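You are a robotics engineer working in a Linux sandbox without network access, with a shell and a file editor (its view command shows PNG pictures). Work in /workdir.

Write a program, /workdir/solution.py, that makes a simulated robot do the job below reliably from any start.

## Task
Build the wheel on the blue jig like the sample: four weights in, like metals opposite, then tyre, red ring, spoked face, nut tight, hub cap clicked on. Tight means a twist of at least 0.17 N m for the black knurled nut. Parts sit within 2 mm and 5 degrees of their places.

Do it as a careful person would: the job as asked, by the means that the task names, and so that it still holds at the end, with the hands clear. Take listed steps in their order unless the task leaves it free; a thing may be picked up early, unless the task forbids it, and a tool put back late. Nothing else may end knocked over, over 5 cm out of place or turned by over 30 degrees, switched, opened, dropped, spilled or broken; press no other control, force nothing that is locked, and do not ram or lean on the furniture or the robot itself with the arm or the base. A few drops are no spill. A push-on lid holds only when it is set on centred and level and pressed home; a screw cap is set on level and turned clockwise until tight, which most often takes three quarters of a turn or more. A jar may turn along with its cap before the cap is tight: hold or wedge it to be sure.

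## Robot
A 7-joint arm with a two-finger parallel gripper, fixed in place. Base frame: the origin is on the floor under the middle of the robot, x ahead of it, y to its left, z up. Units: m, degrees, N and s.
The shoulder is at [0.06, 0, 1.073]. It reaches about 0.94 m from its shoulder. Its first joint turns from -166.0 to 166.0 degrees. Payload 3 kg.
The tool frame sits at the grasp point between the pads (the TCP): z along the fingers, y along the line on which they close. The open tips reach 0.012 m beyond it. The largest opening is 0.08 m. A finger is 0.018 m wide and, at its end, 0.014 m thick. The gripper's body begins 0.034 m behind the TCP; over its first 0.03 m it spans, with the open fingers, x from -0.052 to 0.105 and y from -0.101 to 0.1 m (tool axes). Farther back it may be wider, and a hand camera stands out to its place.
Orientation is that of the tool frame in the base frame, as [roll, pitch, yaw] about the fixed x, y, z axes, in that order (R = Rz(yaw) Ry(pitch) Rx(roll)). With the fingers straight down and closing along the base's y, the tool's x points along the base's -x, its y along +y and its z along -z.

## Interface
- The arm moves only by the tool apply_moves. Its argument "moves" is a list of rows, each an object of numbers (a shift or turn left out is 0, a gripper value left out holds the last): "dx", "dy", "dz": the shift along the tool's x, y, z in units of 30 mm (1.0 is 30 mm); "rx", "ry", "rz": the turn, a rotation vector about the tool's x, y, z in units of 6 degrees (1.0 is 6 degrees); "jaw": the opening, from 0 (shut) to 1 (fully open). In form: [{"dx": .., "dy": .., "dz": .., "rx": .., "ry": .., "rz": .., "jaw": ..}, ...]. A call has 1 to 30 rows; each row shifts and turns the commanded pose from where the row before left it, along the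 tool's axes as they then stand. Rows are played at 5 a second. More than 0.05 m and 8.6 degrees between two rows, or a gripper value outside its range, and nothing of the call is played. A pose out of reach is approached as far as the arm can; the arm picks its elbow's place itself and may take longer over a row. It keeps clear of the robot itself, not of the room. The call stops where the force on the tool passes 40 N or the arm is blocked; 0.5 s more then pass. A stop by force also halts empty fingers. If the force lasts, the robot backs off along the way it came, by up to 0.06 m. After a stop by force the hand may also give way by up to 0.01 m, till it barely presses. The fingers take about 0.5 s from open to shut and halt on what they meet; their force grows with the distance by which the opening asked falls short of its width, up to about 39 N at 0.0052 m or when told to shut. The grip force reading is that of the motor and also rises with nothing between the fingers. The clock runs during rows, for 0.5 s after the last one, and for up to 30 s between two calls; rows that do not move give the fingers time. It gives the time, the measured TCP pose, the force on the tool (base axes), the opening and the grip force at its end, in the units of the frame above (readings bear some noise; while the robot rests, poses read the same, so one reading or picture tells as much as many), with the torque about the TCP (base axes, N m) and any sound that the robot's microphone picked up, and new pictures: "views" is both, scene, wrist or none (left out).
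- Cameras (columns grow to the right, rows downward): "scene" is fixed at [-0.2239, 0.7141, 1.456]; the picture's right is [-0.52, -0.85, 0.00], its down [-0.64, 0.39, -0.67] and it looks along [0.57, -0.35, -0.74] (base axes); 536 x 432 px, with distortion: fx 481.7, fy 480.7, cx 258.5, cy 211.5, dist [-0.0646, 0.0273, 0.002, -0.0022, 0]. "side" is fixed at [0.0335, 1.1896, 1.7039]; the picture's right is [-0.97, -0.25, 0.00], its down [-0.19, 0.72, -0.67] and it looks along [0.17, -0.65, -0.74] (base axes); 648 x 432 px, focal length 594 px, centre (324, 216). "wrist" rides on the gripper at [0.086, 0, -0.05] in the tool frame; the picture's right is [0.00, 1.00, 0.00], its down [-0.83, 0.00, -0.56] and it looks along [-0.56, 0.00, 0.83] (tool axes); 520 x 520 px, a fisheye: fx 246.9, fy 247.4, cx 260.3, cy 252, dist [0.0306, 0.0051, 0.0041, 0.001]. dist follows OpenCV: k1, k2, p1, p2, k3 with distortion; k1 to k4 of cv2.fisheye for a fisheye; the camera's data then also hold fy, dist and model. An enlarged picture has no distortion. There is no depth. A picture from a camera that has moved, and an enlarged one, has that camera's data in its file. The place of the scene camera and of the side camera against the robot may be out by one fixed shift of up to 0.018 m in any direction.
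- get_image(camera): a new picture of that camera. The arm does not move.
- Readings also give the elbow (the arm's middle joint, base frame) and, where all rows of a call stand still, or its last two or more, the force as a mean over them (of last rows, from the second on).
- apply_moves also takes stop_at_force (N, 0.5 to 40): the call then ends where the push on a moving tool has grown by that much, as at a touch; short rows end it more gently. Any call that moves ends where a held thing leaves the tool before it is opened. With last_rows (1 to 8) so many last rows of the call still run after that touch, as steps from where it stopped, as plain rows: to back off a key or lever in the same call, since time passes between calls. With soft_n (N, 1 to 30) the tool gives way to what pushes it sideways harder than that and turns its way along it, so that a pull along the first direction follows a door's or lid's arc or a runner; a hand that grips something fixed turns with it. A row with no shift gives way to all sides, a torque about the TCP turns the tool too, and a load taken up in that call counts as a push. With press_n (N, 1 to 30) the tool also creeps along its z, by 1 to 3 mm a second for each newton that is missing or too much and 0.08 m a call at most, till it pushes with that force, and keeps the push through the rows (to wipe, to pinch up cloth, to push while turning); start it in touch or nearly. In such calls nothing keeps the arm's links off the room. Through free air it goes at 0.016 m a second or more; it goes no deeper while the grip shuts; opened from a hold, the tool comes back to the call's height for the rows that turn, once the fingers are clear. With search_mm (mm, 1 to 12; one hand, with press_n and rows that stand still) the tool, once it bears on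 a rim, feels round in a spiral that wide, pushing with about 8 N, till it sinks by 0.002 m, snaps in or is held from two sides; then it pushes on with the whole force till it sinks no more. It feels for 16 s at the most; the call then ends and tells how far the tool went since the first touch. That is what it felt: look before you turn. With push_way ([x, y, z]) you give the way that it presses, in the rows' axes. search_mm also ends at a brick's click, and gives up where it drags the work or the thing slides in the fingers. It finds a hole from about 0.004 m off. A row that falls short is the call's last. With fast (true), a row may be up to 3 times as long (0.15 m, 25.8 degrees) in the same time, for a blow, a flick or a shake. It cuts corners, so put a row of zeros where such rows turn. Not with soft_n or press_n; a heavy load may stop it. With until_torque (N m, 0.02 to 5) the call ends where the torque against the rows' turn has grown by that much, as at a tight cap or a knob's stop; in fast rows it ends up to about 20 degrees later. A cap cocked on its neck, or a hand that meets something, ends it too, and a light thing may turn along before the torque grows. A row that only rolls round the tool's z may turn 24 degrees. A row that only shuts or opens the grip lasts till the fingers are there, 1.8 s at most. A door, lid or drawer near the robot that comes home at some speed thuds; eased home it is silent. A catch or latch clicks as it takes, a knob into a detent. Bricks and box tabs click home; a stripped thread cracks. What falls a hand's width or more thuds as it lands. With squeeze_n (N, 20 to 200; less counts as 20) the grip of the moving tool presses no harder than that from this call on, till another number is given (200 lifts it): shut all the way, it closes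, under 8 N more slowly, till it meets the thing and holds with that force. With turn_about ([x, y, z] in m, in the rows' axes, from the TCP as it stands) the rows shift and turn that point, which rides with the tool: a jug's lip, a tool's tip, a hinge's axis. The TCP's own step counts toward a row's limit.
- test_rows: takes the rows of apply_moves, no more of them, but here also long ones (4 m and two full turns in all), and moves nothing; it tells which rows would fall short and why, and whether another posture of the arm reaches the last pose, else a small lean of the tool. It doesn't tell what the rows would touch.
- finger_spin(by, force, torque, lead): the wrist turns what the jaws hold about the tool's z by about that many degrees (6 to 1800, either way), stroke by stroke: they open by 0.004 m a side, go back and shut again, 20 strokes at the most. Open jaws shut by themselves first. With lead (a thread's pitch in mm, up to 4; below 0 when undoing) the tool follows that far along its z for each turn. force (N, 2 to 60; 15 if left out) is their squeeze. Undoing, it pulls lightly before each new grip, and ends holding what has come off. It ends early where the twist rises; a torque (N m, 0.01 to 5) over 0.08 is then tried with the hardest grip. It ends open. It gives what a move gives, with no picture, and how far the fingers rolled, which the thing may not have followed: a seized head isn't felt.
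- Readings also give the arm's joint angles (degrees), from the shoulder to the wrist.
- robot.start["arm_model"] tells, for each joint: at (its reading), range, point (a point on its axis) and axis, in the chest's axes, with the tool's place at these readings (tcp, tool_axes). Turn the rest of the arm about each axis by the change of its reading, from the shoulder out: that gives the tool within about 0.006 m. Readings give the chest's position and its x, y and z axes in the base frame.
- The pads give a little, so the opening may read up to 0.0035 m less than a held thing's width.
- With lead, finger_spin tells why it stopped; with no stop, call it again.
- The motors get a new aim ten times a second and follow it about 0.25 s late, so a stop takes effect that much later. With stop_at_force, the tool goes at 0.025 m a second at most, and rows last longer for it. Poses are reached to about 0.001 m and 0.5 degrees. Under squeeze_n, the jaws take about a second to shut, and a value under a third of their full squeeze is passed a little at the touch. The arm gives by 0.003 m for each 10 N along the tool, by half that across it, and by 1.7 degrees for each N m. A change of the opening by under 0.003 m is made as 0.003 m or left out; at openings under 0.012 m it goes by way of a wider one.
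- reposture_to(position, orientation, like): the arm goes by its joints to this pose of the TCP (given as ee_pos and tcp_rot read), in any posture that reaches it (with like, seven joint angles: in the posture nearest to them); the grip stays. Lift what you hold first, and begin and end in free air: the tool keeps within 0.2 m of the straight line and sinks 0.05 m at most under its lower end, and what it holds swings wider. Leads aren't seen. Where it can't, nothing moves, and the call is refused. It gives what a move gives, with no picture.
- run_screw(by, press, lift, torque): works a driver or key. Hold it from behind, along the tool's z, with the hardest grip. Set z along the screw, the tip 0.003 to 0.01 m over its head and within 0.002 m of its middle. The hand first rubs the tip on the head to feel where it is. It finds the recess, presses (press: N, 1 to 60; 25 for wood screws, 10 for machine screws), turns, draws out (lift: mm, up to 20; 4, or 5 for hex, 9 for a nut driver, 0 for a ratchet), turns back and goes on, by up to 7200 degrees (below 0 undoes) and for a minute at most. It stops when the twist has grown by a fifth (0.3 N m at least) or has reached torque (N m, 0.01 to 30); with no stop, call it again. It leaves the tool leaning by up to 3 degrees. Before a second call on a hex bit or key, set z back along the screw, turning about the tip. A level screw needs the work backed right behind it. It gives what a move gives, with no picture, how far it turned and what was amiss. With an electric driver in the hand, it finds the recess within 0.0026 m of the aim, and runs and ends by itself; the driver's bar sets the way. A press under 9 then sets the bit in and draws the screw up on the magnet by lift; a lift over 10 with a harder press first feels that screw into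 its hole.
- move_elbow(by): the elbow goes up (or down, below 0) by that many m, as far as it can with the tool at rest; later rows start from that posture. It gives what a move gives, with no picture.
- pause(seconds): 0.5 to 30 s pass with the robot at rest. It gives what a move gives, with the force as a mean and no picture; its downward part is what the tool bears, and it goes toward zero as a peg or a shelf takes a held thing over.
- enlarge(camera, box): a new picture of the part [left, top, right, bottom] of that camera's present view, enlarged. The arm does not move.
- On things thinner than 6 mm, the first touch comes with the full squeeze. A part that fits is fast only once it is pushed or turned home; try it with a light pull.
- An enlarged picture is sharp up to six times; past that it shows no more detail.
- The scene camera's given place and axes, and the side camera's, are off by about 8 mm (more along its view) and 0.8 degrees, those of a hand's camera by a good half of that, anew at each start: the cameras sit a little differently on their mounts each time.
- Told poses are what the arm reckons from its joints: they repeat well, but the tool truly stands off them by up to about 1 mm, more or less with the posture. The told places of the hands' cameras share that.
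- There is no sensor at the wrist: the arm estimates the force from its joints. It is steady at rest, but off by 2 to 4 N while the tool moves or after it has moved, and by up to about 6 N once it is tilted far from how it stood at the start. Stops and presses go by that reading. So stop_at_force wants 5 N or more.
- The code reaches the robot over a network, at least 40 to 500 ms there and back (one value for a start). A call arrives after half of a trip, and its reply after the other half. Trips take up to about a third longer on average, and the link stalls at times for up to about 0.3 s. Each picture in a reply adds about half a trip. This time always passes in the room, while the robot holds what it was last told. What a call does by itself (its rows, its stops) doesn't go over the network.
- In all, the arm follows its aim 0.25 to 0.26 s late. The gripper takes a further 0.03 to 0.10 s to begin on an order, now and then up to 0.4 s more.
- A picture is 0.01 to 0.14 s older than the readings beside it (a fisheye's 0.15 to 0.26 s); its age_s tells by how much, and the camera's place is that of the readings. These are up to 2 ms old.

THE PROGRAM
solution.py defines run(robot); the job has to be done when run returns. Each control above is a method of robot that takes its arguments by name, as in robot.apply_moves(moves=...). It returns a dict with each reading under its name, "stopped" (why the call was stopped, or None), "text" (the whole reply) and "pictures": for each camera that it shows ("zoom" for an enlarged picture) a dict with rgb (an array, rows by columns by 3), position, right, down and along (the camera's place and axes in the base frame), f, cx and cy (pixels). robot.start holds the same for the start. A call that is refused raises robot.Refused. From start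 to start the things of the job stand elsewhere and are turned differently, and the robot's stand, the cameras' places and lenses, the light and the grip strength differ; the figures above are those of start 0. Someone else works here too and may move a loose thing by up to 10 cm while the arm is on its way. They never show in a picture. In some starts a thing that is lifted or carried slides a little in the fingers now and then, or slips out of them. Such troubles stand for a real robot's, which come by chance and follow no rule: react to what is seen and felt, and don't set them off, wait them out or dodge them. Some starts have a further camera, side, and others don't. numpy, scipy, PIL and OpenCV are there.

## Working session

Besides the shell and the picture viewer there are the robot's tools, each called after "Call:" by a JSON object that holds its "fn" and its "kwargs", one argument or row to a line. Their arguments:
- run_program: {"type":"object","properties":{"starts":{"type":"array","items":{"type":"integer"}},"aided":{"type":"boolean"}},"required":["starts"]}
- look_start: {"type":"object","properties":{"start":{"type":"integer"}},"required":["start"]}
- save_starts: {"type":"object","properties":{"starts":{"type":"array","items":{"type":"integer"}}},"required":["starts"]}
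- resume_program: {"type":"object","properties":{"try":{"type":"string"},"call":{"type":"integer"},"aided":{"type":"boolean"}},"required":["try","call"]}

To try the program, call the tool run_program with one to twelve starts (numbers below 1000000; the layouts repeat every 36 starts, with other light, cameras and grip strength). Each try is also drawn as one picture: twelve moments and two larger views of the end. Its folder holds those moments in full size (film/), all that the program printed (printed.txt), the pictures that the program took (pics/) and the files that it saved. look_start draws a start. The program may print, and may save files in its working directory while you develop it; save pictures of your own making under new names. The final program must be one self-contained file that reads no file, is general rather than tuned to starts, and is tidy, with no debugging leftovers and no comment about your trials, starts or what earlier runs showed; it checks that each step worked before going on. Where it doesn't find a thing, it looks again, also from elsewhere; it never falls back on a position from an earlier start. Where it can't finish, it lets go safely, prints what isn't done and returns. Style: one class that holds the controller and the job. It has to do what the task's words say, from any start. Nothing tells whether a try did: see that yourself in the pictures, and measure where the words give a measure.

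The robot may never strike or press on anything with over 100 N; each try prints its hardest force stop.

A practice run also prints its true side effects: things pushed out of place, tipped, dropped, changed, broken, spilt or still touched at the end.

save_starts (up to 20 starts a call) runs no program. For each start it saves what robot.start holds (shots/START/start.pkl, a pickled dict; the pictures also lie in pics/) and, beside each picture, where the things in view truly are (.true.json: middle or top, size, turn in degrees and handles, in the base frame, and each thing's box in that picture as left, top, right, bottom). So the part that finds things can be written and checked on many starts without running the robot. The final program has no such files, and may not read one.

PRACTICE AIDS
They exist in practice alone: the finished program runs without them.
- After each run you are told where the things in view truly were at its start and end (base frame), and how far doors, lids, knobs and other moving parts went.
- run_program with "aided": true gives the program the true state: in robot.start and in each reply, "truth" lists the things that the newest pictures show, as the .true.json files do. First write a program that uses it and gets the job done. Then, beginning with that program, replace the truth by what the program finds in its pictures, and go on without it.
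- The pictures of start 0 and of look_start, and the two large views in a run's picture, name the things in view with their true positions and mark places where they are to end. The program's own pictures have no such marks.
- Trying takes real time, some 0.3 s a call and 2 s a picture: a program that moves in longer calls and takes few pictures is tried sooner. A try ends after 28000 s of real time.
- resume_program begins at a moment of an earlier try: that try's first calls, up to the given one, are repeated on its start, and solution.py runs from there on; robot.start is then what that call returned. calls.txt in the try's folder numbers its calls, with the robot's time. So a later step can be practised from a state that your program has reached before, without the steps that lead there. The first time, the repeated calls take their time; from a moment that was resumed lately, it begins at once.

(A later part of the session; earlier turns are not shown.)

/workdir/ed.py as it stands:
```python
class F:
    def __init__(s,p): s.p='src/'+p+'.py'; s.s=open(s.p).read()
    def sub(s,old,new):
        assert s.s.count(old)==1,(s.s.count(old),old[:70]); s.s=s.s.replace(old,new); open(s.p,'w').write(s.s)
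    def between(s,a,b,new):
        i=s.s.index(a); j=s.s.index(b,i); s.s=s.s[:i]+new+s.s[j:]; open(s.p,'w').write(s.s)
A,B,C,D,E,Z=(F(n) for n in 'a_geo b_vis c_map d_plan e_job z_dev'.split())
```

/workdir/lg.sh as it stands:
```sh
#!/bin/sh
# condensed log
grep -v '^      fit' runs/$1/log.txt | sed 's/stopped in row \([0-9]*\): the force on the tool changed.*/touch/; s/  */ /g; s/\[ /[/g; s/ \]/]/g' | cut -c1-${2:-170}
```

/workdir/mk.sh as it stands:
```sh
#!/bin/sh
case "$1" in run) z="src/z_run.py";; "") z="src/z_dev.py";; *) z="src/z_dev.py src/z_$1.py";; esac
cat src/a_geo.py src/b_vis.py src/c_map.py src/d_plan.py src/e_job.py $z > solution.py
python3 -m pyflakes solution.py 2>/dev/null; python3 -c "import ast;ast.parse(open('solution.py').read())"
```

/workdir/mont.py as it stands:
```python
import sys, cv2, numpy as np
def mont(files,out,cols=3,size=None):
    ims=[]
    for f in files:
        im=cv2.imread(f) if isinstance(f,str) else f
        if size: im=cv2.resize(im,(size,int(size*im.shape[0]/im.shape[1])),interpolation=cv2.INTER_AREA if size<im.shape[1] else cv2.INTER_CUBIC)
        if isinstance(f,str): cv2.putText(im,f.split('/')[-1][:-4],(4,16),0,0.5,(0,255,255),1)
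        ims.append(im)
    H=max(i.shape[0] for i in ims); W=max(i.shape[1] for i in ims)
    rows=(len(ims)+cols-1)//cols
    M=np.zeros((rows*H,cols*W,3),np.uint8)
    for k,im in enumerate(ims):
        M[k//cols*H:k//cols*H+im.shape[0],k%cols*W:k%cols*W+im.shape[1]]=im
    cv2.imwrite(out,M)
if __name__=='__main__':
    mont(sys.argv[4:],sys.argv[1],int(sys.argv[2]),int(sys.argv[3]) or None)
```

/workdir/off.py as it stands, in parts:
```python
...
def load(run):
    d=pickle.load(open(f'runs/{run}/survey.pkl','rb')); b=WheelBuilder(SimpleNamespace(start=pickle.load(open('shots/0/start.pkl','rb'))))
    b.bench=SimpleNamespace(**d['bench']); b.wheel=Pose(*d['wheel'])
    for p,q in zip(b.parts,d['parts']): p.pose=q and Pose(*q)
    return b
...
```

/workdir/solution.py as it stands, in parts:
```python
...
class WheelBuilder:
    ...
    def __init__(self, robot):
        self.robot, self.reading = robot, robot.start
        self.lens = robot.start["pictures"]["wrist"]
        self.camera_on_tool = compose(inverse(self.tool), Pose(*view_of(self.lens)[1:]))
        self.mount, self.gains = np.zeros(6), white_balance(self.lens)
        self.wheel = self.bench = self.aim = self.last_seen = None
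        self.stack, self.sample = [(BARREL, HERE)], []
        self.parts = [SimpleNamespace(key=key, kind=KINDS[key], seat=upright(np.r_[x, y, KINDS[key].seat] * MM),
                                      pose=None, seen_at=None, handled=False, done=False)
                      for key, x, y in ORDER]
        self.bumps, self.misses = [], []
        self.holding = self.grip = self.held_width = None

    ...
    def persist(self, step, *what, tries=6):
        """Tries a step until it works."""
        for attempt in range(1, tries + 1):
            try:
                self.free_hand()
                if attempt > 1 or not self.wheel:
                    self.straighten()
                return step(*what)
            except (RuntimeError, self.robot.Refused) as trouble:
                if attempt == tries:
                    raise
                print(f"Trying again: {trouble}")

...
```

```bash
cd /workdir; for r in 072_start247 072_start226 072_start229 067_start199 068_start217; do echo "=== $r"; sh lg.sh $r 150 | grep -B5 -A7 "didn't close\|met something" | grep -v "sight .* 14" | head -24; done; echo; sh lg.sh 072_start222 150 | grep -A14 "move_away steel" | head -36
```

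```text
=== 072_start247
105s c76 > move_away nut
 plan nut -> cost 45 w 24 held 5.1 lean 32>32 roll 7 sw 344>296 tilt 7>0
 sight nut 8 -> [395.3 805.6 750.] t0 0.5315
 c80 {} at [393.3 808.3 778.4] F [-0.7, -2.3, 3.9] T [0.12, 0.45, 0.25] w 0.0339 0.0 touch
 c81 {'stop_at_force': 10} at [393.7 807.3 776.4] F [1.7, -4.1, 9.7] T [0.21, 0.99, 0.35] w 0.0339 0.1 
PRINT Trying again: the hand met something beside the nut
 changed [22.5 -15. 12.] 0.06
123s c88 > search 
FOUND nut [0.7 85.1 -70.5] t0.0 f37 TRUE [1.3 84.4 -8.9] t0 err [-0.6 0.7 -0.2]
 plan nut -> cost 50 w 24 held 4.8 lean -30>-30 roll 0 sw 162>262 tilt 0>0
 plan nut -> None
=== 072_start226
 sight face 8 -> [143.5 508.8 750.] t0 0.7891
FOUND face [0. 0.1 0.5] t0.1 f81 TRUE [1.5 -1.5 50.5] t0 err [-1.5 1.6 0.2]
362s c215 > fit_part nut
 plan nut -> cost 1 w 24 held 5.8 lean 0>0 roll 0 sw 300>299 tilt 0>0
 sight nut 8 -> [196.5 595.5 750.] t0 0.5368
PRINT Trying again: the fingers didn't close on the nut
377s c223 > fit_part nut
377s c223 > search 
FOUND nut [-226.6 33.3 -70.1] t0.0 f88 TRUE [-225.5 32.5 -8.5] t0 err [-1.1 0.8 -0.2]
 plan nut -> cost 1 w 24 held 5.8 lean 0>0 roll 0 sw 302>299 tilt 0>0
 sight nut 8 -> [266.9 654. 750.] t0 0.5529
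=== 072_start229
252s c196 > fit_part face
 plan face -> cost 6 w 50 held 5.5 lean 0>0 roll 0 sw 292>301 tilt 0>0
 sight face 8 -> [148.5 785.9 750.] t0 0.8244
 c199 {} at [148.4 784.9 775.2] F [1.2, 0.8, 1.5] T [0.06, 0.24, 0.17] w 0.0591 0.6 touch
 c200 {'stop_at_force': 10} at [148.7 786.2 775.1] F [1.5, 1.3, 1.8] T [-0.07, 0.14, 0.0] w 0.0591 0.0 touch
PRINT Trying again: the hand met something beside the spoked face
264s c203 > fit_part face
264s c203 > search 
FOUND face [-145.2 202.1 -61.8] t0.0 f76 TRUE [-144.4 201.1 -12.1] t0 err [-0.8 1. 0.5]
 plan face -> cost 6 w 50 held 5.5 lean 0>0 roll 0 sw 355>301 tilt 0>0
 sight face 8 -> [148.4 786. 750.] t0 0.8273
=== 067_start199
 sight face 8 -> [272.9 630.8 750.] t0 0.7996
FOUND face [0.1 -0.6 0.4] t0.2 f83 TRUE [0.4 -0.5 50.] t0 err [-0.2 -0.1 0.7]
286s c217 > fit_part nut
 plan nut -> cost 1 w 24 held 5.8 lean 0>0 roll 0 sw 267>300 tilt 0>0
 sight nut 8 -> [515.7 556.3 750.] t0 0.5229
PRINT Trying again: the fingers didn't close on the nut
299s c226 > fit_part nut
299s c226 > search 
FOUND nut [115.1 -116.3 -70.6] t0.0 f90 TRUE [115.4 -115.5 -9.] t0 err [-0.3 -0.8 -0.2]
 plan nut -> cost 1 w 24 held 5.8 lean 0>0 roll 0 sw 302>300 tilt 0>0
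 sight nut 8 -> [609.8 553.1 750.] t0 0.5246
=== 068_start217
 sight ring 8 -> [217. 568.2 750.] t0 0.7985
FOUND ring [-0.3 0.5 -0.2] t0.0 f85 TRUE [-0.4 1.8 46.1] t0 err [0.1 -1.3 -0.1]
322s c222 > fit_part face
 plan face -> cost 6 w 50 held 5.5 lean 0>0 roll 0 sw 303>300 tilt 0>0
 sight face 8 -> [179.2 674.2 750.] t0 0.7953
PRINT Trying again: the fingers didn't close on the spoked face
336s c230 > fit_part face
336s c230 > search 
FOUND face [-292.3 -84. -61.6] t0.0 f88 TRUE [-292.4 -83.2 -11.9] t0 err [0.2 -0.7 0.5]
 plan face -> cost 6 w 50 held 5.5 lean 0>0 roll 0 sw 302>300 tilt 0>0
 sight face 8 -> [203.7 585.1 750.] t0 0.794

214s c139 > move_away steel
 plan steel -> cost 62 w 12 held 17.7 lean 0>0 roll 0 sw 378>295 tilt 90>90
221s c142 > put_down 
 c146 {} at [170.8 640.2 762.5] F [-0.9, -0.4, 3.0] T [0.05, -0.21, -0.04] w 0.0109 23.3 touch
 move_away -> True
231s c148 > search 
 sight steel 14 -> [157.6 637. 756.] t90 0.6345
 sight steel 14 -> [157.8 636.8 756.] t90 0.6474
FOUND steel [-237.1 -17.8 -24.8] t90.0 f56 TRUE [-225. -30.6 -9.8] t90 err [0.3 0.1 0.]
240s c155 > move_away steel
 plan steel -> cost 41 w 12 held 10.1 lean -31>51 roll -0 sw 114>298 tilt 90>8
253s c158 > put_down 
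 move_away -> True
 plan steel -> cost 1 w 12 held 10.1 lean 0>0 roll 0 sw 302>207 tilt 0>0
 sight steel 8 -> [217. 665.2 750.] t0 0.7905
FOUND steel [0.1 -0. 0.1] t0.4 f65 TRUE [-0.1 -16.7 28.3] t0 err [0.3 0.7 -0.2]
298s c186 > fit_part tyre
 plan tyre -> cost 6 w 25 held 9.7 lean 10>10 roll 0 sw 300>301 tilt 0>0
 sight tyre 8 -> [274.3 568.3 750.] t0 0.5445
FOUND tyre [0.1 -0.5 0.] t0.3 f73 TRUE [-0.1 -0.7 28.3] t0 err [0.4 0.2 -0.2]
325s c205 > fit_part ring
 plan ring -> cost 6 w 58 held 5.0 lean 0>0 roll 0 sw 301>300 tilt 0>0
 sight ring 8 -> [82.6 650.1 750.] t0 0.7863
FOUND ring [0.4 -0.4 -0.1] t0.1 f81 TRUE [-0.1 -0.8 46.2] t0 err [0.5 0.4 -0.1]
```

```bash
cd /workdir && python3 - <<'EOF'
from ed import *
E.s=E.s.replace('except (RuntimeError, self.robot.Refused) as trouble:','except self.troubles as trouble:'); open(E.p,'w').write(E.s)
E.sub('''        self.robot, self.reading = robot, robot.start
''','''        self.robot, self.reading = robot, robot.start
        self.troubles = (RuntimeError, ValueError, cv2.error, robot.Refused)
''')
EOF
sed -i 's/SimpleNamespace(start=pickle.load/SimpleNamespace(Refused=KeyError,start=pickle.load/' off.py; sh mk.sh; grep -n "troubles" solution.py
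```

```text
808:        self.troubles = (RuntimeError, ValueError, cv2.error, robot.Refused)
1599:            except self.troubles as trouble:
1611:        except self.troubles as trouble:
1615:        except self.troubles as trouble:
```

Call:
{"fn": "run_program", "kwargs": {
  "starts": [232,233,234,235,236,237,238,239,240,241,242,243],
  "aided": true
}}

```text
start 232: the program ran to its end; ended at 527 s after 321 calls; force stops 0; side effects: none; picture: runs/073_start232/film.png
truly, at the start (base frame, m): brass wheel weight middle [0.26, 0.714, 0.763], turned -132.0 degrees; brass wheel weight middle [-0.001, 0.61, 0.763], turned -31.0 degrees; steel wheel weight middle [0.229, 0.728, 0.763], turned 68.0 degrees; steel wheel weight middle [0.239, 0.772, 0.767], turned 5.0 degrees; knobbly crawler tyre middle [0.218, 0.641, 0.768], turned 0.0 degrees; red bead ring middle [0.098, 0.608, 0.754], turned -133.0 degrees; spoked wheel face middle [0.118, 0.698, 0.754], turned 163.0 degrees; black knurled nut middle [0.367, 0.624, 0.757], turned 101.0 degrees; yellow hub cap middle [0.216, 0.556, 0.755], turned -175.0 degrees; grey rim barrel middle [0.345, 0.72, 0.799], turned 0.0 degrees; wooden weight block middle [0.188, 0.767, 0.756], turned 5.0 degrees
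truly, at the end (base frame, m): brass wheel weight middle [0.361, 0.72, 0.794], turned -156.0 degrees; brass wheel weight middle [0.329, 0.72, 0.794], turned -63.0 degrees; steel wheel weight middle [0.345, 0.705, 0.794], turned -62.0 degrees; steel wheel weight middle [0.345, 0.736, 0.794], turned -134.0 degrees; knobbly crawler tyre middle [0.345, 0.721, 0.794], turned -9.0 degrees; red bead ring middle [0.345, 0.721, 0.812], turned -153.0 degrees; spoked wheel face middle [0.344, 0.72, 0.816], turned 142.0 degrees; black knurled nut middle [0.345, 0.72, 0.827], turned -20.0 degrees; yellow hub cap middle [0.345, 0.72, 0.836], turned -180.0 degrees; grey rim barrel middle [0.345, 0.72, 0.799], turned 0.0 degrees; wooden weight block middle [0.188, 0.768, 0.756], turned 6.0 degrees; sample sign middle [0.51, 0.675, 0.763], turned 0.0 degrees; finished sample wheel middle [0.51, 0.77, 0.788], turned 0.0 degrees; steel parts dish middle [0.23, 0.885, 0.771], turned 0.0 degrees; parts scale tare button middle [0.505, 0.884, 0.769], slid to -0.0 (shut 0.0, open 0.002); parts scale middle [0.45, 0.97, 0.759], turned 0.0 degrees
truly, parts that move: brake knob turns from -120 (shut) to 120 (open) degrees: -0 at the start, -0 to -0 on the way, -0 at the end; throttle rate knob turns from -120 (shut) to 120 (open) degrees: -0 at the start, -0 to -0 on the way, -0 at the end; steering rate knob turns from -120 (shut) to 120 (open) degrees: -0 at the start, -0 to -0 on the way, -0 at the end; parts scale tare button slides from 0 (shut) to 2 (open) mm: -0 at the start, -0 to -0 on the way, -0 at the end
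The wheel is built.

start 233: the program ran to its end; ended at 437 s after 315 calls; force stops 0; side effects: none; picture: runs/073_start233/film.png
truly, at the start (base frame, m): brass wheel weight middle [0.08, 0.714, 0.763], turned 104.0 degrees; brass wheel weight middle [0.261, 0.786, 0.763], turned -19.0 degrees; steel wheel weight middle [0.043, 0.613, 0.763], turned 36.0 degrees; steel wheel weight middle [0.082, 0.551, 0.763], turned -7.0 degrees; knobbly crawler tyre middle [0.267, 0.635, 0.768], turned 0.0 degrees; red bead ring middle [0.156, 0.597, 0.754], turned 7.0 degrees; spoked wheel face middle [0.143, 0.713, 0.754], turned 75.0 degrees; black knurled nut middle [0.234, 0.553, 0.757], turned 91.0 degrees; yellow hub cap middle [0.216, 0.713, 0.755], turned 25.0 degrees
truly, at the end (base frame, m): brass wheel weight middle [0.379, 0.72, 0.794], turned 77.0 degrees; brass wheel weight middle [0.411, 0.72, 0.794], turned -57.0 degrees; steel wheel weight middle [0.395, 0.704, 0.794], turned -78.0 degrees; steel wheel weight middle [0.395, 0.736, 0.794], turned 49.0 degrees; knobbly crawler tyre middle [0.395, 0.721, 0.794], turned -8.0 degrees; red bead ring middle [0.395, 0.72, 0.812], turned -88.0 degrees; spoked wheel face middle [0.395, 0.72, 0.816], turned 67.0 degrees; black knurled nut middle [0.395, 0.72, 0.827], turned 21.0 degrees; yellow hub cap middle [0.395, 0.72, 0.836], turned 29.0 degrees; grey rim barrel middle [0.395, 0.72, 0.799], turned 1.0 degrees; wooden weight block middle [0.257, 0.758, 0.756], turned 0.0 degrees; sample sign middle [0.56, 0.675, 0.763], turned 0.0 degrees; finished sample wheel middle [0.56, 0.77, 0.788], turned 0.0 degrees; steel parts dish middle [0.28, 0.886, 0.771], turned 0.0 degrees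; parts scale tare button middle [0.555, 0.884, 0.769], slid to -0.0 (shut 0.0, open 0.002); parts scale middle [0.5, 0.97, 0.759], turned 0.0 degrees
truly, parts that move: brake knob turns from -120 (shut) to 120 (open) degrees: -0 at the start, -0 to -0 on the way, -0 at the end; steering rate knob turns from -120 (shut) to 120 (open) degrees: -0 at the start, -0 to -0 on the way, -0 at the end; throttle rate knob turns from -120 (shut) to 120 (open) degrees: -0 at the start, -0 to -0 on the way, -0 at the end; parts scale tare button slides from 0 (shut) to 2 (open) mm: -0 at the start, -0 to -0 on the way, -0 at the end
Trying again: the hub cap is no longer where it was
The wheel is built.

start 234: the program ran to its end; ended at 449 s after 307 calls; force stops 0; side effects: none; picture: runs/073_start234/film.png
truly, at the start (base frame, m): brass wheel weight middle [0.301, 0.6, 0.763], turned -98.0 degrees; brass wheel weight middle [0.23, 0.584, 0.763], turned -145.0 degrees; steel wheel weight middle [0.283, 0.688, 0.763], turned 117.0 degrees; steel wheel weight middle [0.308, 0.658, 0.767], turned 0.0 degrees; knobbly crawler tyre middle [0.286, 0.486, 0.768], turned 35.0 degrees; red bead ring middle [0.008, 0.587, 0.754], turned -65.0 degrees; spoked wheel face middle [0.111, 0.615, 0.754], turned 52.0 degrees; black knurled nut middle [0.123, 0.535, 0.757], turned 113.0 degrees; yellow hub cap middle [0.477, 0.601, 0.755], turned 78.0 degrees; wooden weight block middle [0.257, 0.658, 0.756], turned 0.0 degrees; grey rim barrel middle [0.395, 0.62, 0.799], turned 0.0 degrees; fresh cell middle [0.098, 0.75, 0.759], turned 0.0 degrees; fresh cell middle [0.079, 0.75, 0.759], turned 0.0 degrees; fresh cell middle [0.06, 0.75, 0.759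], turned 0.0 degrees; cell tray middle [0.07, 0.75, 0.759], turned 0.0 degrees; fresh cell middle [0.041, 0.75, 0.759], turned 0.0 degrees
truly, at the end (base frame, m): brass wheel weight middle [0.411, 0.62, 0.794], turned -93.0 degrees; brass wheel weight middle [0.379, 0.62, 0.794], turned -162.0 degrees; steel wheel weight middle [0.395, 0.604, 0.794], turned -40.0 degrees; steel wheel weight middle [0.395, 0.636, 0.794], turned -47.0 degrees; knobbly crawler tyre middle [0.396, 0.62, 0.794], turned 33.0 degrees; red bead ring middle [0.396, 0.62, 0.812], turned -103.0 degrees; spoked wheel face middle [0.396, 0.62, 0.816], turned 29.0 degrees; black knurled nut middle [0.395, 0.62, 0.827], turned 19.0 degrees; yellow hub cap middle [0.395, 0.62, 0.836], turned -124.0 degrees; grey rim barrel middle [0.395, 0.62, 0.799], turned 1.0 degrees; wooden weight block middle [0.257, 0.658, 0.756], turned 0.0 degrees; sample sign middle [0.56, 0.575, 0.763], turned 0.0 degrees; finished sample wheel middle [0.56, 0.67, 0.788], turned 0.0 degrees; steel parts dish middle [0.28, 0.785, 0.771], turned 0.0 degrees; parts scale tare button middle [0.555, 0.784, 0.769], slid to -0.0 (shut 0.0, open 0.002); parts scale middle [0.5, 0.87, 0.759], turned 0.0 degrees
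truly, parts that move: brake knob turns from -120 (shut) to 120 (open) degrees: -0 at the start, -0 to -0 on the way, -0 at the end; top amber parts case right latch turns from 0 (shut) to 90 (open) degrees: -0 at the start, -0 to -0 on the way, -0 at the end; middle amber parts case right latch turns from 0 (shut) to 90 (open) degrees: -0 at the start, -0 to -0 on the way, -0 at the end; parts scale tare button slides from 0 (shut) to 2 (open) mm: -0 at the start, -0 to -0 on the way, -0 at the end; steering rate knob turns from -120 (shut) to 120 (open) degrees: -0 at the start, -0 to -0 on the way, -0 at the end
The wheel is built.

start 235: the program ran to its end; ended at 436 s after 305 calls; force stops 0; side effects: none; picture: runs/073_start235/film.png
truly, at the start (base frame, m): brass wheel weight middle [0.239, 0.709, 0.763], turned -12.0 degrees; brass wheel weight middle [0.115, 0.63, 0.763], turned -136.0 degrees; steel wheel weight middle [0.334, 0.495, 0.763], turned 60.0 degrees; steel wheel weight middle [0.184, 0.588, 0.763], turned -141.0 degrees; knobbly crawler tyre middle [0.384, 0.616, 0.768], turned -3.0 degrees; red bead ring middle [0.267, 0.544, 0.754], turned 118.0 degrees; spoked wheel face middle [0.273, 0.632, 0.754], turned 172.0 degrees; black knurled nut middle [0.516, 0.557, 0.757], turned -154.0 degrees; yellow hub cap middle [0.655, 0.551, 0.755], turned -65.0 degrees
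truly, at the end (base frame, m): brass wheel weight middle [0.511, 0.67, 0.794], turned -24.0 degrees; brass wheel weight middle [0.479, 0.67, 0.794], turned -164.0 degrees; steel wheel weight middle [0.495, 0.686, 0.794], turned -35.0 degrees; steel wheel weight middle [0.496, 0.654, 0.794], turned 107.0 degrees; knobbly crawler tyre middle [0.495, 0.67, 0.794], turned -9.0 degrees; red bead ring middle [0.496, 0.67, 0.812], turned 144.0 degrees; spoked wheel face middle [0.496, 0.67, 0.816], turned 89.0 degrees; black knurled nut middle [0.495, 0.67, 0.827], turned -124.0 degrees; yellow hub cap middle [0.495, 0.67, 0.836], turned -75.0 degrees; grey rim barrel middle [0.495, 0.67, 0.799], turned 0.0 degrees; wooden weight block middle [0.357, 0.708, 0.756], turned 0.0 degrees; sample sign middle [0.66, 0.625, 0.763], turned 0.0 degrees; finished sample wheel middle [0.66, 0.72, 0.788], turned 0.0 degrees; steel parts dish middle [0.38, 0.835, 0.771], turned 0.0 degrees; parts scale tare button middle [0.655, 0.834, 0.769], slid to -0.0 (shut 0.0, open 0.002); parts scale middle [0.6, 0.92, 0.759], turned 0.0 degrees
truly, parts that move: brake knob turns from -120 (shut) to 120 (open) degrees: -0 at the start, -0 to -0 on the way, -0 at the end; parts scale tare button slides from 0 (shut) to 2 (open) mm: -0 at the start, -0 to -0 on the way, -0 at the end
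The wheel is built.

start 236: the program ran to its end; ended at 416 s after 304 calls; force stops 0; side effects: none; picture: runs/073_start236/film.png
truly, at the start (base frame, m): brass wheel weight middle [0.444, 0.61, 0.763], turned 69.0 degrees; brass wheel weight middle [0.343, 0.448, 0.763], turned 77.0 degrees; steel wheel weight middle [0.404, 0.439, 0.763], turned -25.0 degrees; steel wheel weight middle [0.325, 0.593, 0.763], turned -25.0 degrees; knobbly crawler tyre middle [0.41, 0.523, 0.768], turned -4.0 degrees; red bead ring middle [0.252, 0.564, 0.754], turned -1.0 degrees; spoked wheel face middle [0.267, 0.636, 0.754], turned -7.0 degrees; black knurled nut middle [0.297, 0.466, 0.757], turned -62.0 degrees; yellow hub cap middle [0.632, 0.564, 0.755], turned 122.0 degrees
truly, at the end (base frame, m): brass wheel weight middle [0.561, 0.619, 0.794], turned 71.0 degrees; brass wheel weight middle [0.53, 0.62, 0.794], turned 78.0 degrees; steel wheel weight middle [0.546, 0.636, 0.794], turned -111.0 degrees; steel wheel weight middle [0.545, 0.604, 0.794], turned -123.0 degrees; knobbly crawler tyre middle [0.546, 0.62, 0.794], turned -14.0 degrees; red bead ring middle [0.546, 0.62, 0.812], turned -32.0 degrees; spoked wheel face middle [0.545, 0.62, 0.816], turned -30.0 degrees; black knurled nut middle [0.545, 0.62, 0.827], turned -144.0 degrees; yellow hub cap middle [0.545, 0.62, 0.836], turned 153.0 degrees; grey rim barrel middle [0.545, 0.62, 0.799], turned 0.0 degrees; wooden weight block middle [0.407, 0.658, 0.756], turned 0.0 degrees; sample sign middle [0.71, 0.575, 0.763], turned 0.0 degrees; finished sample wheel middle [0.71, 0.67, 0.788], turned 0.0 degrees; steel parts dish middle [0.43, 0.785, 0.771], turned 0.0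 degrees; parts scale tare button middle [0.705, 0.784, 0.769], slid to -0.0 (shut 0.0, open 0.002); fresh cell middle [0.248, 0.75, 0.759], turned 0.0 degrees
truly, parts that move: brake knob turns from -120 (shut) to 120 (open) degrees: -0 at the start, -0 to -0 on the way, -0 at the end; steering rate knob turns from -120 (shut) to 120 (open) degrees: -0 at the start, -0 to -0 on the way, -0 at the end; top amber parts case right latch turns from 0 (shut) to 90 (open) degrees: -0 at the start, -0 to -0 on the way, -0 at the end; middle amber parts case right latch turns from 0 (shut) to 90 (open) degrees: -0 at the start, -0 to -0 on the way, -0 at the end; parts scale tare button slides from 0 (shut) to 2 (open) mm: -0 at the start, -0 to -0 on the way, -0 at the end
The wheel is built.

start 237: the program ran to its end; ended at 534 s after 330 calls; force stops 0; side effects: none; picture: runs/073_start237/film.png
truly, at the start (base frame, m): brass wheel weight middle [0.207, 0.568, 0.763], turned -10.0 degrees; brass wheel weight middle [0.114, 0.632, 0.763], turned 2.0 degrees; steel wheel weight middle [0.141, 0.732, 0.763], turned 58.0 degrees; steel wheel weight middle [0.183, 0.599, 0.763], turned 50.0 degrees; knobbly crawler tyre middle [0.299, 0.588, 0.768], turned 47.0 degrees; red bead ring middle [0.041, 0.656, 0.754], turned 153.0 degrees; spoked wheel face middle [0.184, 0.678, 0.754], turned -178.0 degrees; black knurled nut middle [0.083, 0.741, 0.757], turned 103.0 degrees; yellow hub cap middle [0.481, 0.717, 0.755], turned 16.0 degrees
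truly, at the end (base frame, m): brass wheel weight middle [0.411, 0.72, 0.794], turned -28.0 degrees; brass wheel weight middle [0.379, 0.72, 0.794], turned -24.0 degrees; steel wheel weight middle [0.395, 0.704, 0.794], turned -54.0 degrees; steel wheel weight middle [0.396, 0.736, 0.794], turned 112.0 degrees; knobbly crawler tyre middle [0.396, 0.72, 0.794], turned 39.0 degrees; red bead ring middle [0.396, 0.72, 0.812], turned 84.0 degrees; spoked wheel face middle [0.396, 0.72, 0.816], turned 160.0 degrees; black knurled nut middle [0.395, 0.72, 0.827], turned 2.0 degrees; yellow hub cap middle [0.395, 0.72, 0.836], turned 2.0 degrees; grey rim barrel middle [0.395, 0.72, 0.799], turned 0.0 degrees; wooden weight block middle [0.257, 0.758, 0.756], turned 0.0 degrees; sample sign middle [0.56, 0.675, 0.763], turned 0.0 degrees; finished sample wheel middle [0.56, 0.77, 0.788], turned 0.0 degrees; steel parts dish middle [0.28, 0.885, 0.771], turned 0.0 degrees; parts scale tare button middle [0.555, 0.884, 0.769], slid to -0.0 (shut 0.0, open 0.002); parts scale middle [0.5, 0.97, 0.759], turned 0.0 degrees
truly, parts that move: brake knob turns from -120 (shut) to 120 (open) degrees: -0 at the start, -0 to -0 on the way, -0 at the end; throttle rate knob turns from -120 (shut) to 120 (open) degrees: -0 at the start, -0 to -0 on the way, -0 at the end; steering rate knob turns from -120 (shut) to 120 (open) degrees: -0 at the start, -0 to -0 on the way, -0 at the end; parts scale tare button slides from 0 (shut) to 2 (open) mm: -0 at the start, -0 to -0 on the way, -0 at the end
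The wheel is built.

start 238: the program ran to its end; ended at 494 s after 334 calls; force stops 0; side effects: none; picture: runs/073_start238/film.png
truly, at the start (base frame, m): brass wheel weight middle [0.225, 0.712, 0.763], turned 81.0 degrees; brass wheel weight middle [0.138, 0.668, 0.763], turned -169.0 degrees; steel wheel weight middle [0.15, 0.59, 0.763], turned 118.0 degrees; steel wheel weight middle [0.078, 0.629, 0.763], turned 110.0 degrees; knobbly crawler tyre middle [0.243, 0.6, 0.768], turned 11.0 degrees; red bead ring middle [0.098, 0.744, 0.754], turned 112.0 degrees; spoked wheel face middle [0.008, 0.695, 0.754], turned -94.0 degrees; black knurled nut middle [0.453, 0.584, 0.757], turned 42.0 degrees; yellow hub cap middle [0.375, 0.595, 0.755], turned 13.0 degrees
truly, at the end (base frame, m): brass wheel weight middle [0.41, 0.72, 0.794], turned 67.0 degrees; brass wheel weight middle [0.379, 0.72, 0.794], turned 178.0 degrees; steel wheel weight middle [0.395, 0.736, 0.794], turned 178.0 degrees; steel wheel weight middle [0.394, 0.704, 0.794], turned -6.0 degrees; knobbly crawler tyre middle [0.394, 0.719, 0.794], turned 1.0 degrees; red bead ring middle [0.394, 0.72, 0.812], turned 69.0 degrees; spoked wheel face middle [0.394, 0.72, 0.816], turned 150.0 degrees; black knurled nut middle [0.395, 0.72, 0.827], turned 7.0 degrees; yellow hub cap middle [0.395, 0.72, 0.836], turned 13.0 degrees; grey rim barrel middle [0.395, 0.72, 0.799], turned 0.0 degrees; wooden weight block middle [0.257, 0.758, 0.756], turned 0.0 degrees; sample sign middle [0.56, 0.675, 0.763], turned 0.0 degrees; finished sample wheel middle [0.56, 0.77, 0.788], turned 0.0 degrees; steel parts dish middle [0.28, 0.885, 0.771], turned 0.0 degrees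; parts scale tare button middle [0.555, 0.884, 0.769], slid to -0.0 (shut 0.0, open 0.002); parts scale middle [0.5, 0.97, 0.759], turned 0.0 degrees
truly, parts that move: brake knob turns from -120 (shut) to 120 (open) degrees: -0 at the start, -0 to -0 on the way, -0 at the end; throttle rate knob turns from -120 (shut) to 120 (open) degrees: -0 at the start, -0 to -0 on the way, -0 at the end; steering rate knob turns from -120 (shut) to 120 (open) degrees: -0 at the start, -0 to -0 on the way, -0 at the end; parts scale tare button slides from 0 (shut) to 2 (open) mm: -0 at the start, -0 to -0 on the way, -0 at the end
The wheel is built.

start 239: the program ran to its end; ended at 607 s after 389 calls; force stops 0; side effects: none; picture: runs/073_start239/film.png
truly, at the start (base frame, m): brass wheel weight middle [0.128, 0.605, 0.763], turned 108.0 degrees; brass wheel weight middle [0.298, 0.664, 0.763], turned -63.0 degrees; steel wheel weight middle [0.332, 0.512, 0.763], turned 73.0 degrees; steel wheel weight middle [0.299, 0.49, 0.763], turned 143.0 degrees; knobbly crawler tyre middle [0.317, 0.585, 0.768], turned 0.0 degrees; red bead ring middle [0.161, 0.493, 0.754], turned 180.0 degrees; spoked wheel face middle [0.214, 0.586, 0.754], turned 0.0 degrees; black knurled nut middle [0.454, 0.583, 0.757], turned 172.0 degrees; yellow hub cap middle [0.421, 0.507, 0.755], turned 154.0 degrees; grey rim barrel middle [0.445, 0.67, 0.799], turned 0.0 degrees; wooden weight block middle [0.307, 0.708, 0.756], turned 0.0 degrees; sample sign middle [0.61, 0.625, 0.763], turned 0.0 degrees
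truly, at the end (base frame, m): brass wheel weight middle [0.429, 0.671, 0.794], turned 90.0 degrees; brass wheel weight middle [0.461, 0.67, 0.794], turned -114.0 degrees; steel wheel weight middle [0.445, 0.686, 0.794], turned 41.0 degrees; steel wheel weight middle [0.445, 0.655, 0.794], turned 51.0 degrees; knobbly crawler tyre middle [0.446, 0.67, 0.794], turned -5.0 degrees; red bead ring middle [0.446, 0.67, 0.812], turned 163.0 degrees; spoked wheel face middle [0.446, 0.67, 0.816], turned -20.0 degrees; black knurled nut middle [0.445, 0.67, 0.827], turned 64.0 degrees; yellow hub cap middle [0.445, 0.67, 0.836], turned 163.0 degrees; grey rim barrel middle [0.445, 0.67, 0.799], turned 0.0 degrees; wooden weight block middle [0.307, 0.708, 0.756], turned 0.0 degrees; sample sign middle [0.61, 0.625, 0.763], turned 0.0 degrees; finished sample wheel middle [0.61, 0.72, 0.788], turned 0.0 degrees; steel parts dish middle [0.33, 0.835, 0.771], turned 0.0 degrees; parts scale tare button middle [0.605, 0.834, 0.769], slid to -0.0 (shut 0.0, open 0.002); parts scale middle [0.55, 0.92, 0.759], turned 0.0 degrees
truly, parts that move: brake knob turns from -120 (shut) to 120 (open) degrees: -0 at the start, -0 to -0 on the way, -0 at the end; parts scale tare button slides from 0 (shut) to 2 (open) mm: -0 at the start, -0 to -0 on the way, -0 at the end
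The wheel is built.

start 240: the program ran to its end; ended at 568 s after 319 calls; force stops 0; side effects: none; picture: runs/073_start240/film.png
truly, at the start (base frame, m): brass wheel weight middle [0.174, 0.577, 0.763], turned 126.0 degrees; brass wheel weight middle [0.18, 0.489, 0.763], turned -146.0 degrees; steel wheel weight middle [0.066, 0.59, 0.763], turned 142.0 degrees; steel wheel weight middle [0.088, 0.669, 0.763], turned -162.0 degrees; knobbly crawler tyre middle [0.269, 0.556, 0.768], turned -94.0 degrees; red bead ring middle [0.115, 0.506, 0.754], turned 158.0 degrees; spoked wheel face middle [0.159, 0.632, 0.754], turned -163.0 degrees; black knurled nut middle [0.116, 0.567, 0.757], turned 80.0 degrees; yellow hub cap middle [0.429, 0.778, 0.755], turned 147.0 degrees
truly, at the end (base frame, m): brass wheel weight middle [0.412, 0.67, 0.794], turned 110.0 degrees; brass wheel weight middle [0.38, 0.67, 0.794], turned -159.0 degrees; steel wheel weight middle [0.395, 0.654, 0.794], turned 29.0 degrees; steel wheel weight middle [0.396, 0.686, 0.794], turned 79.0 degrees; knobbly crawler tyre middle [0.395, 0.67, 0.794], turned -100.0 degrees; red bead ring middle [0.396, 0.67, 0.812], turned 131.0 degrees; spoked wheel face middle [0.395, 0.67, 0.816], turned 175.0 degrees; black knurled nut middle [0.395, 0.67, 0.827], turned -20.0 degrees; yellow hub cap middle [0.395, 0.67, 0.836], turned -138.0 degrees; grey rim barrel middle [0.395, 0.67, 0.799], turned -1.0 degrees; wooden weight block middle [0.257, 0.708, 0.756], turned 0.0 degrees; sample sign middle [0.56, 0.625, 0.763], turned 0.0 degrees; finished sample wheel middle [0.56, 0.72, 0.788], turned 0.0 degrees; steel parts dish middle [0.28, 0.835, 0.771], turned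 0.0 degrees; parts scale tare button middle [0.555, 0.834, 0.769], slid to -0.0 (shut 0.0, open 0.002); parts scale middle [0.5, 0.92, 0.759], turned 0.0 degrees
truly, parts that move: throttle trim knob turns from -120 (shut) to 120 (open) degrees: -0 at the start, -0 to -0 on the way, -0 at the end; top amber parts case right latch turns from 0 (shut) to 90 (open) degrees: -0 at the start, -0 to -0 on the way, -0 at the end; parts scale tare button slides from 0 (shut) to 2 (open) mm: -0 at the start, -0 to -0 on the way, -0 at the end
The wheel is built.

start 241: the program ran to its end; ended at 597 s after 378 calls; force stops 1, the hardest at 40 N; side effects: none; picture: runs/073_start241/film.png
truly, at the start (base frame, m): brass wheel weight middle [0.139, 0.512, 0.763], turned 28.0 degrees; brass wheel weight middle [0.208, 0.643, 0.763], turned -78.0 degrees; steel wheel weight middle [0.238, 0.471, 0.763], turned 2.0 degrees; steel wheel weight middle [0.173, 0.456, 0.763], turned 30.0 degrees; knobbly crawler tyre middle [0.329, 0.506, 0.768], turned 59.0 degrees; red bead ring middle [0.114, 0.657, 0.754], turned 0.0 degrees; spoked wheel face middle [0.199, 0.525, 0.754], turned -89.0 degrees; black knurled nut middle [0.53, 0.465, 0.757], turned 109.0 degrees; yellow hub cap middle [0.594, 0.459, 0.755], turned 33.0 degrees; grey rim barrel middle [0.445, 0.62, 0.799], turned 0.0 degrees
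truly, at the end (base frame, m): brass wheel weight middle [0.43, 0.621, 0.794], turned 8.0 degrees; brass wheel weight middle [0.461, 0.62, 0.794], turned -89.0 degrees; steel wheel weight middle [0.445, 0.636, 0.794], turned -92.0 degrees; steel wheel weight middle [0.445, 0.605, 0.794], turned -67.0 degrees; knobbly crawler tyre middle [0.446, 0.62, 0.794], turned 55.0 degrees; red bead ring middle [0.446, 0.62, 0.812], turned -41.0 degrees; spoked wheel face middle [0.446, 0.62, 0.816], turned -126.0 degrees; black knurled nut middle [0.445, 0.62, 0.827], turned 55.0 degrees; yellow hub cap middle [0.445, 0.62, 0.836], turned 52.0 degrees; grey rim barrel middle [0.445, 0.62, 0.799], turned -2.0 degrees; wooden weight block middle [0.307, 0.658, 0.756], turned 0.0 degrees; sample sign middle [0.61, 0.575, 0.763], turned 0.0 degrees; finished sample wheel middle [0.61, 0.67, 0.788], turned 0.0 degrees; steel parts dish middle [0.33, 0.785, 0.771], turned 0.0 degrees; parts scale tare button middle [0.605, 0.784, 0.769], slid to -0.0 (shut 0.0, open 0.002); parts scale middle [0.55, 0.87, 0.759], turned 0.0 degrees
truly, parts that move: brake knob turns from -120 (shut) to 120 (open) degrees: -0 at the start, -0 to -0 on the way, -0 at the end; top amber parts case right latch turns from 0 (shut) to 90 (open) degrees: -0 at the start, -0 to -0 on the way, -0 at the end; middle amber parts case right latch turns from 0 (shut) to 90 (open) degrees: -0 at the start, -0 to -0 on the way, -0 at the end; parts scale tare button slides from 0 (shut) to 2 (open) mm: -0 at the start, -0 to -0 on the way, -0 at the end
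Trying again: the spoked face is no longer where it was
Trying again: the hand was stopped while it turned the nut
The wheel is built.

start 242: the program ran to its end; ended at 707 s after 422 calls; force stops 0; side effects: none; picture: runs/073_start242/film.png
truly, at the start (base frame, m): brass wheel weight middle [0.176, 0.633, 0.763], turned -76.0 degrees; brass wheel weight middle [0.308, 0.839, 0.763], turned -169.0 degrees; steel wheel weight middle [0.23, 0.684, 0.763], turned 44.0 degrees; steel wheel weight middle [0.275, 0.629, 0.763], turned -176.0 degrees; knobbly crawler tyre middle [0.308, 0.711, 0.768], turned 177.0 degrees; red bead ring middle [0.168, 0.777, 0.754], turned -108.0 degrees; spoked wheel face middle [0.332, 0.606, 0.754], turned 138.0 degrees; black knurled nut middle [0.065, 0.73, 0.757], turned 141.0 degrees; yellow hub cap middle [0.209, 0.644, 0.755], turned 7.0 degrees
truly, at the end (base frame, m): brass wheel weight middle [0.428, 0.77, 0.794], turned -68.0 degrees; brass wheel weight middle [0.461, 0.77, 0.794], turned 145.0 degrees; steel wheel weight middle [0.444, 0.754, 0.794], turned -66.0 degrees; steel wheel weight middle [0.445, 0.786, 0.794], turned -111.0 degrees; knobbly crawler tyre middle [0.444, 0.77, 0.794], turned -170.0 degrees; red bead ring middle [0.444, 0.77, 0.812], turned -96.0 degrees; spoked wheel face middle [0.444, 0.77, 0.816], turned 170.0 degrees; black knurled nut middle [0.445, 0.77, 0.827], turned 85.0 degrees; yellow hub cap middle [0.445, 0.77, 0.836], turned 32.0 degrees; grey rim barrel middle [0.445, 0.77, 0.799], turned 0.0 degrees; wooden weight block middle [0.307, 0.808, 0.756], turned 0.0 degrees; sample sign middle [0.61, 0.725, 0.763], turned 0.0 degrees; finished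 sample wheel middle [0.61, 0.82, 0.788], turned 0.0 degrees; steel parts dish middle [0.33, 0.935, 0.771], turned 0.0 degrees; parts scale tare button middle [0.605, 0.934, 0.769], slid to -0.0 (shut 0.0, open 0.002); parts scale middle [0.55, 1.02, 0.759], turned 0.0 degrees
truly, parts that move: brake knob turns from -120 (shut) to 120 (open) degrees: -0 at the start, -0 to -0 on the way, -0 at the end; steering rate knob turns from -120 (shut) to 120 (open) degrees: -0 at the start, -0 to -0 on the way, -0 at the end; throttle rate knob turns from -120 (shut) to 120 (open) degrees: -0 at the start, -0 to -0 on the way, -0 at the end; steering trim knob turns from -120 (shut) to 120 (open) degrees: -0 at the start, -0 to -0 on the way, -0 at the end; throttle trim knob turns from -120 (shut) to 120 (open) degrees: -0 at the start, -0 to -0 on the way, -0 at the end; parts scale tare button slides from 0 (shut) to 2 (open) mm: -0 at the start, -0 to -0 on the way, -0 at the end
The wheel is built.

start 243: the program ran to its end; ended at 765 s after 380 calls; force stops 0; side effects: none; picture: runs/073_start243/film.png
truly, at the start (base frame, m): brass wheel weight middle [0.312, 0.684, 0.763], turned 133.0 degrees; brass wheel weight middle [0.346, 0.623, 0.763], turned -21.0 degrees; steel wheel weight middle [0.381, 0.709, 0.763], turned 151.0 degrees; steel wheel weight middle [0.458, 0.758, 0.767], turned 0.0 degrees; knobbly crawler tyre middle [0.421, 0.629, 0.768], turned 5.0 degrees; red bead ring middle [0.273, 0.574, 0.754], turned -64.0 degrees; spoked wheel face middle [0.288, 0.749, 0.754], turned 60.0 degrees; black knurled nut middle [0.235, 0.68, 0.757], turned -94.0 degrees; yellow hub cap middle [0.374, 0.542, 0.755], turned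 -100.0 degrees
truly, at the end (base frame, m): brass wheel weight middle [0.53, 0.72, 0.794], turned 132.0 degrees; brass wheel weight middle [0.561, 0.719, 0.794], turned 16.0 degrees; steel wheel weight middle [0.545, 0.704, 0.794], turned -150.0 degrees; steel wheel weight middle [0.545, 0.736, 0.794], turned 44.0 degrees; knobbly crawler tyre middle [0.545, 0.72, 0.794], turned 16.0 degrees; red bead ring middle [0.545, 0.72, 0.812], turned -24.0 degrees; spoked wheel face middle [0.546, 0.72, 0.816], turned 104.0 degrees; black knurled nut middle [0.545, 0.72, 0.827], turned -122.0 degrees; yellow hub cap middle [0.545, 0.72, 0.836], turned -47.0 degrees; grey rim barrel middle [0.545, 0.72, 0.799], turned -1.0 degrees; wooden weight block middle [0.408, 0.757, 0.756], turned -1.0 degrees; sample sign middle [0.71, 0.675, 0.763], turned 0.0 degrees; finished sample wheel middle [0.71, 0.77, 0.788], turned 0.0 degrees; steel parts dish middle [0.43, 0.885, 0.771], turned 0.0 degrees; parts scale tare button middle [0.705, 0.884, 0.769], slid to -0.0 (shut 0.0, open 0.002); fresh cell middle [0.248, 0.85, 0.759], turned 0.0 degrees
truly, parts that move: brake knob turns from -120 (shut) to 120 (open) degrees: -0 at the start, -0 to -0 on the way, -0 at the end; steering rate knob turns from -120 (shut) to 120 (open) degrees: -0 at the start, -0 to -0 on the way, -0 at the end; throttle rate knob turns from -120 (shut) to 120 (open) degrees: -0 at the start, -0 to -0 on the way, -0 at the end; steering trim knob turns from -120 (shut) to 120 (open) degrees: -0 at the start, -0 to -0 on the way, -0 at the end; throttle trim knob turns from -120 (shut) to 120 (open) degrees: -0 at the start, -0 to -0 on the way, -0 at the end; parts scale tare button slides from 0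 (shut) to 2 (open) mm: -0 at the start, -0 to -0 on the way, -0 at the end
Trying again: the fingers didn't close on the spoked face
The wheel is built.
```

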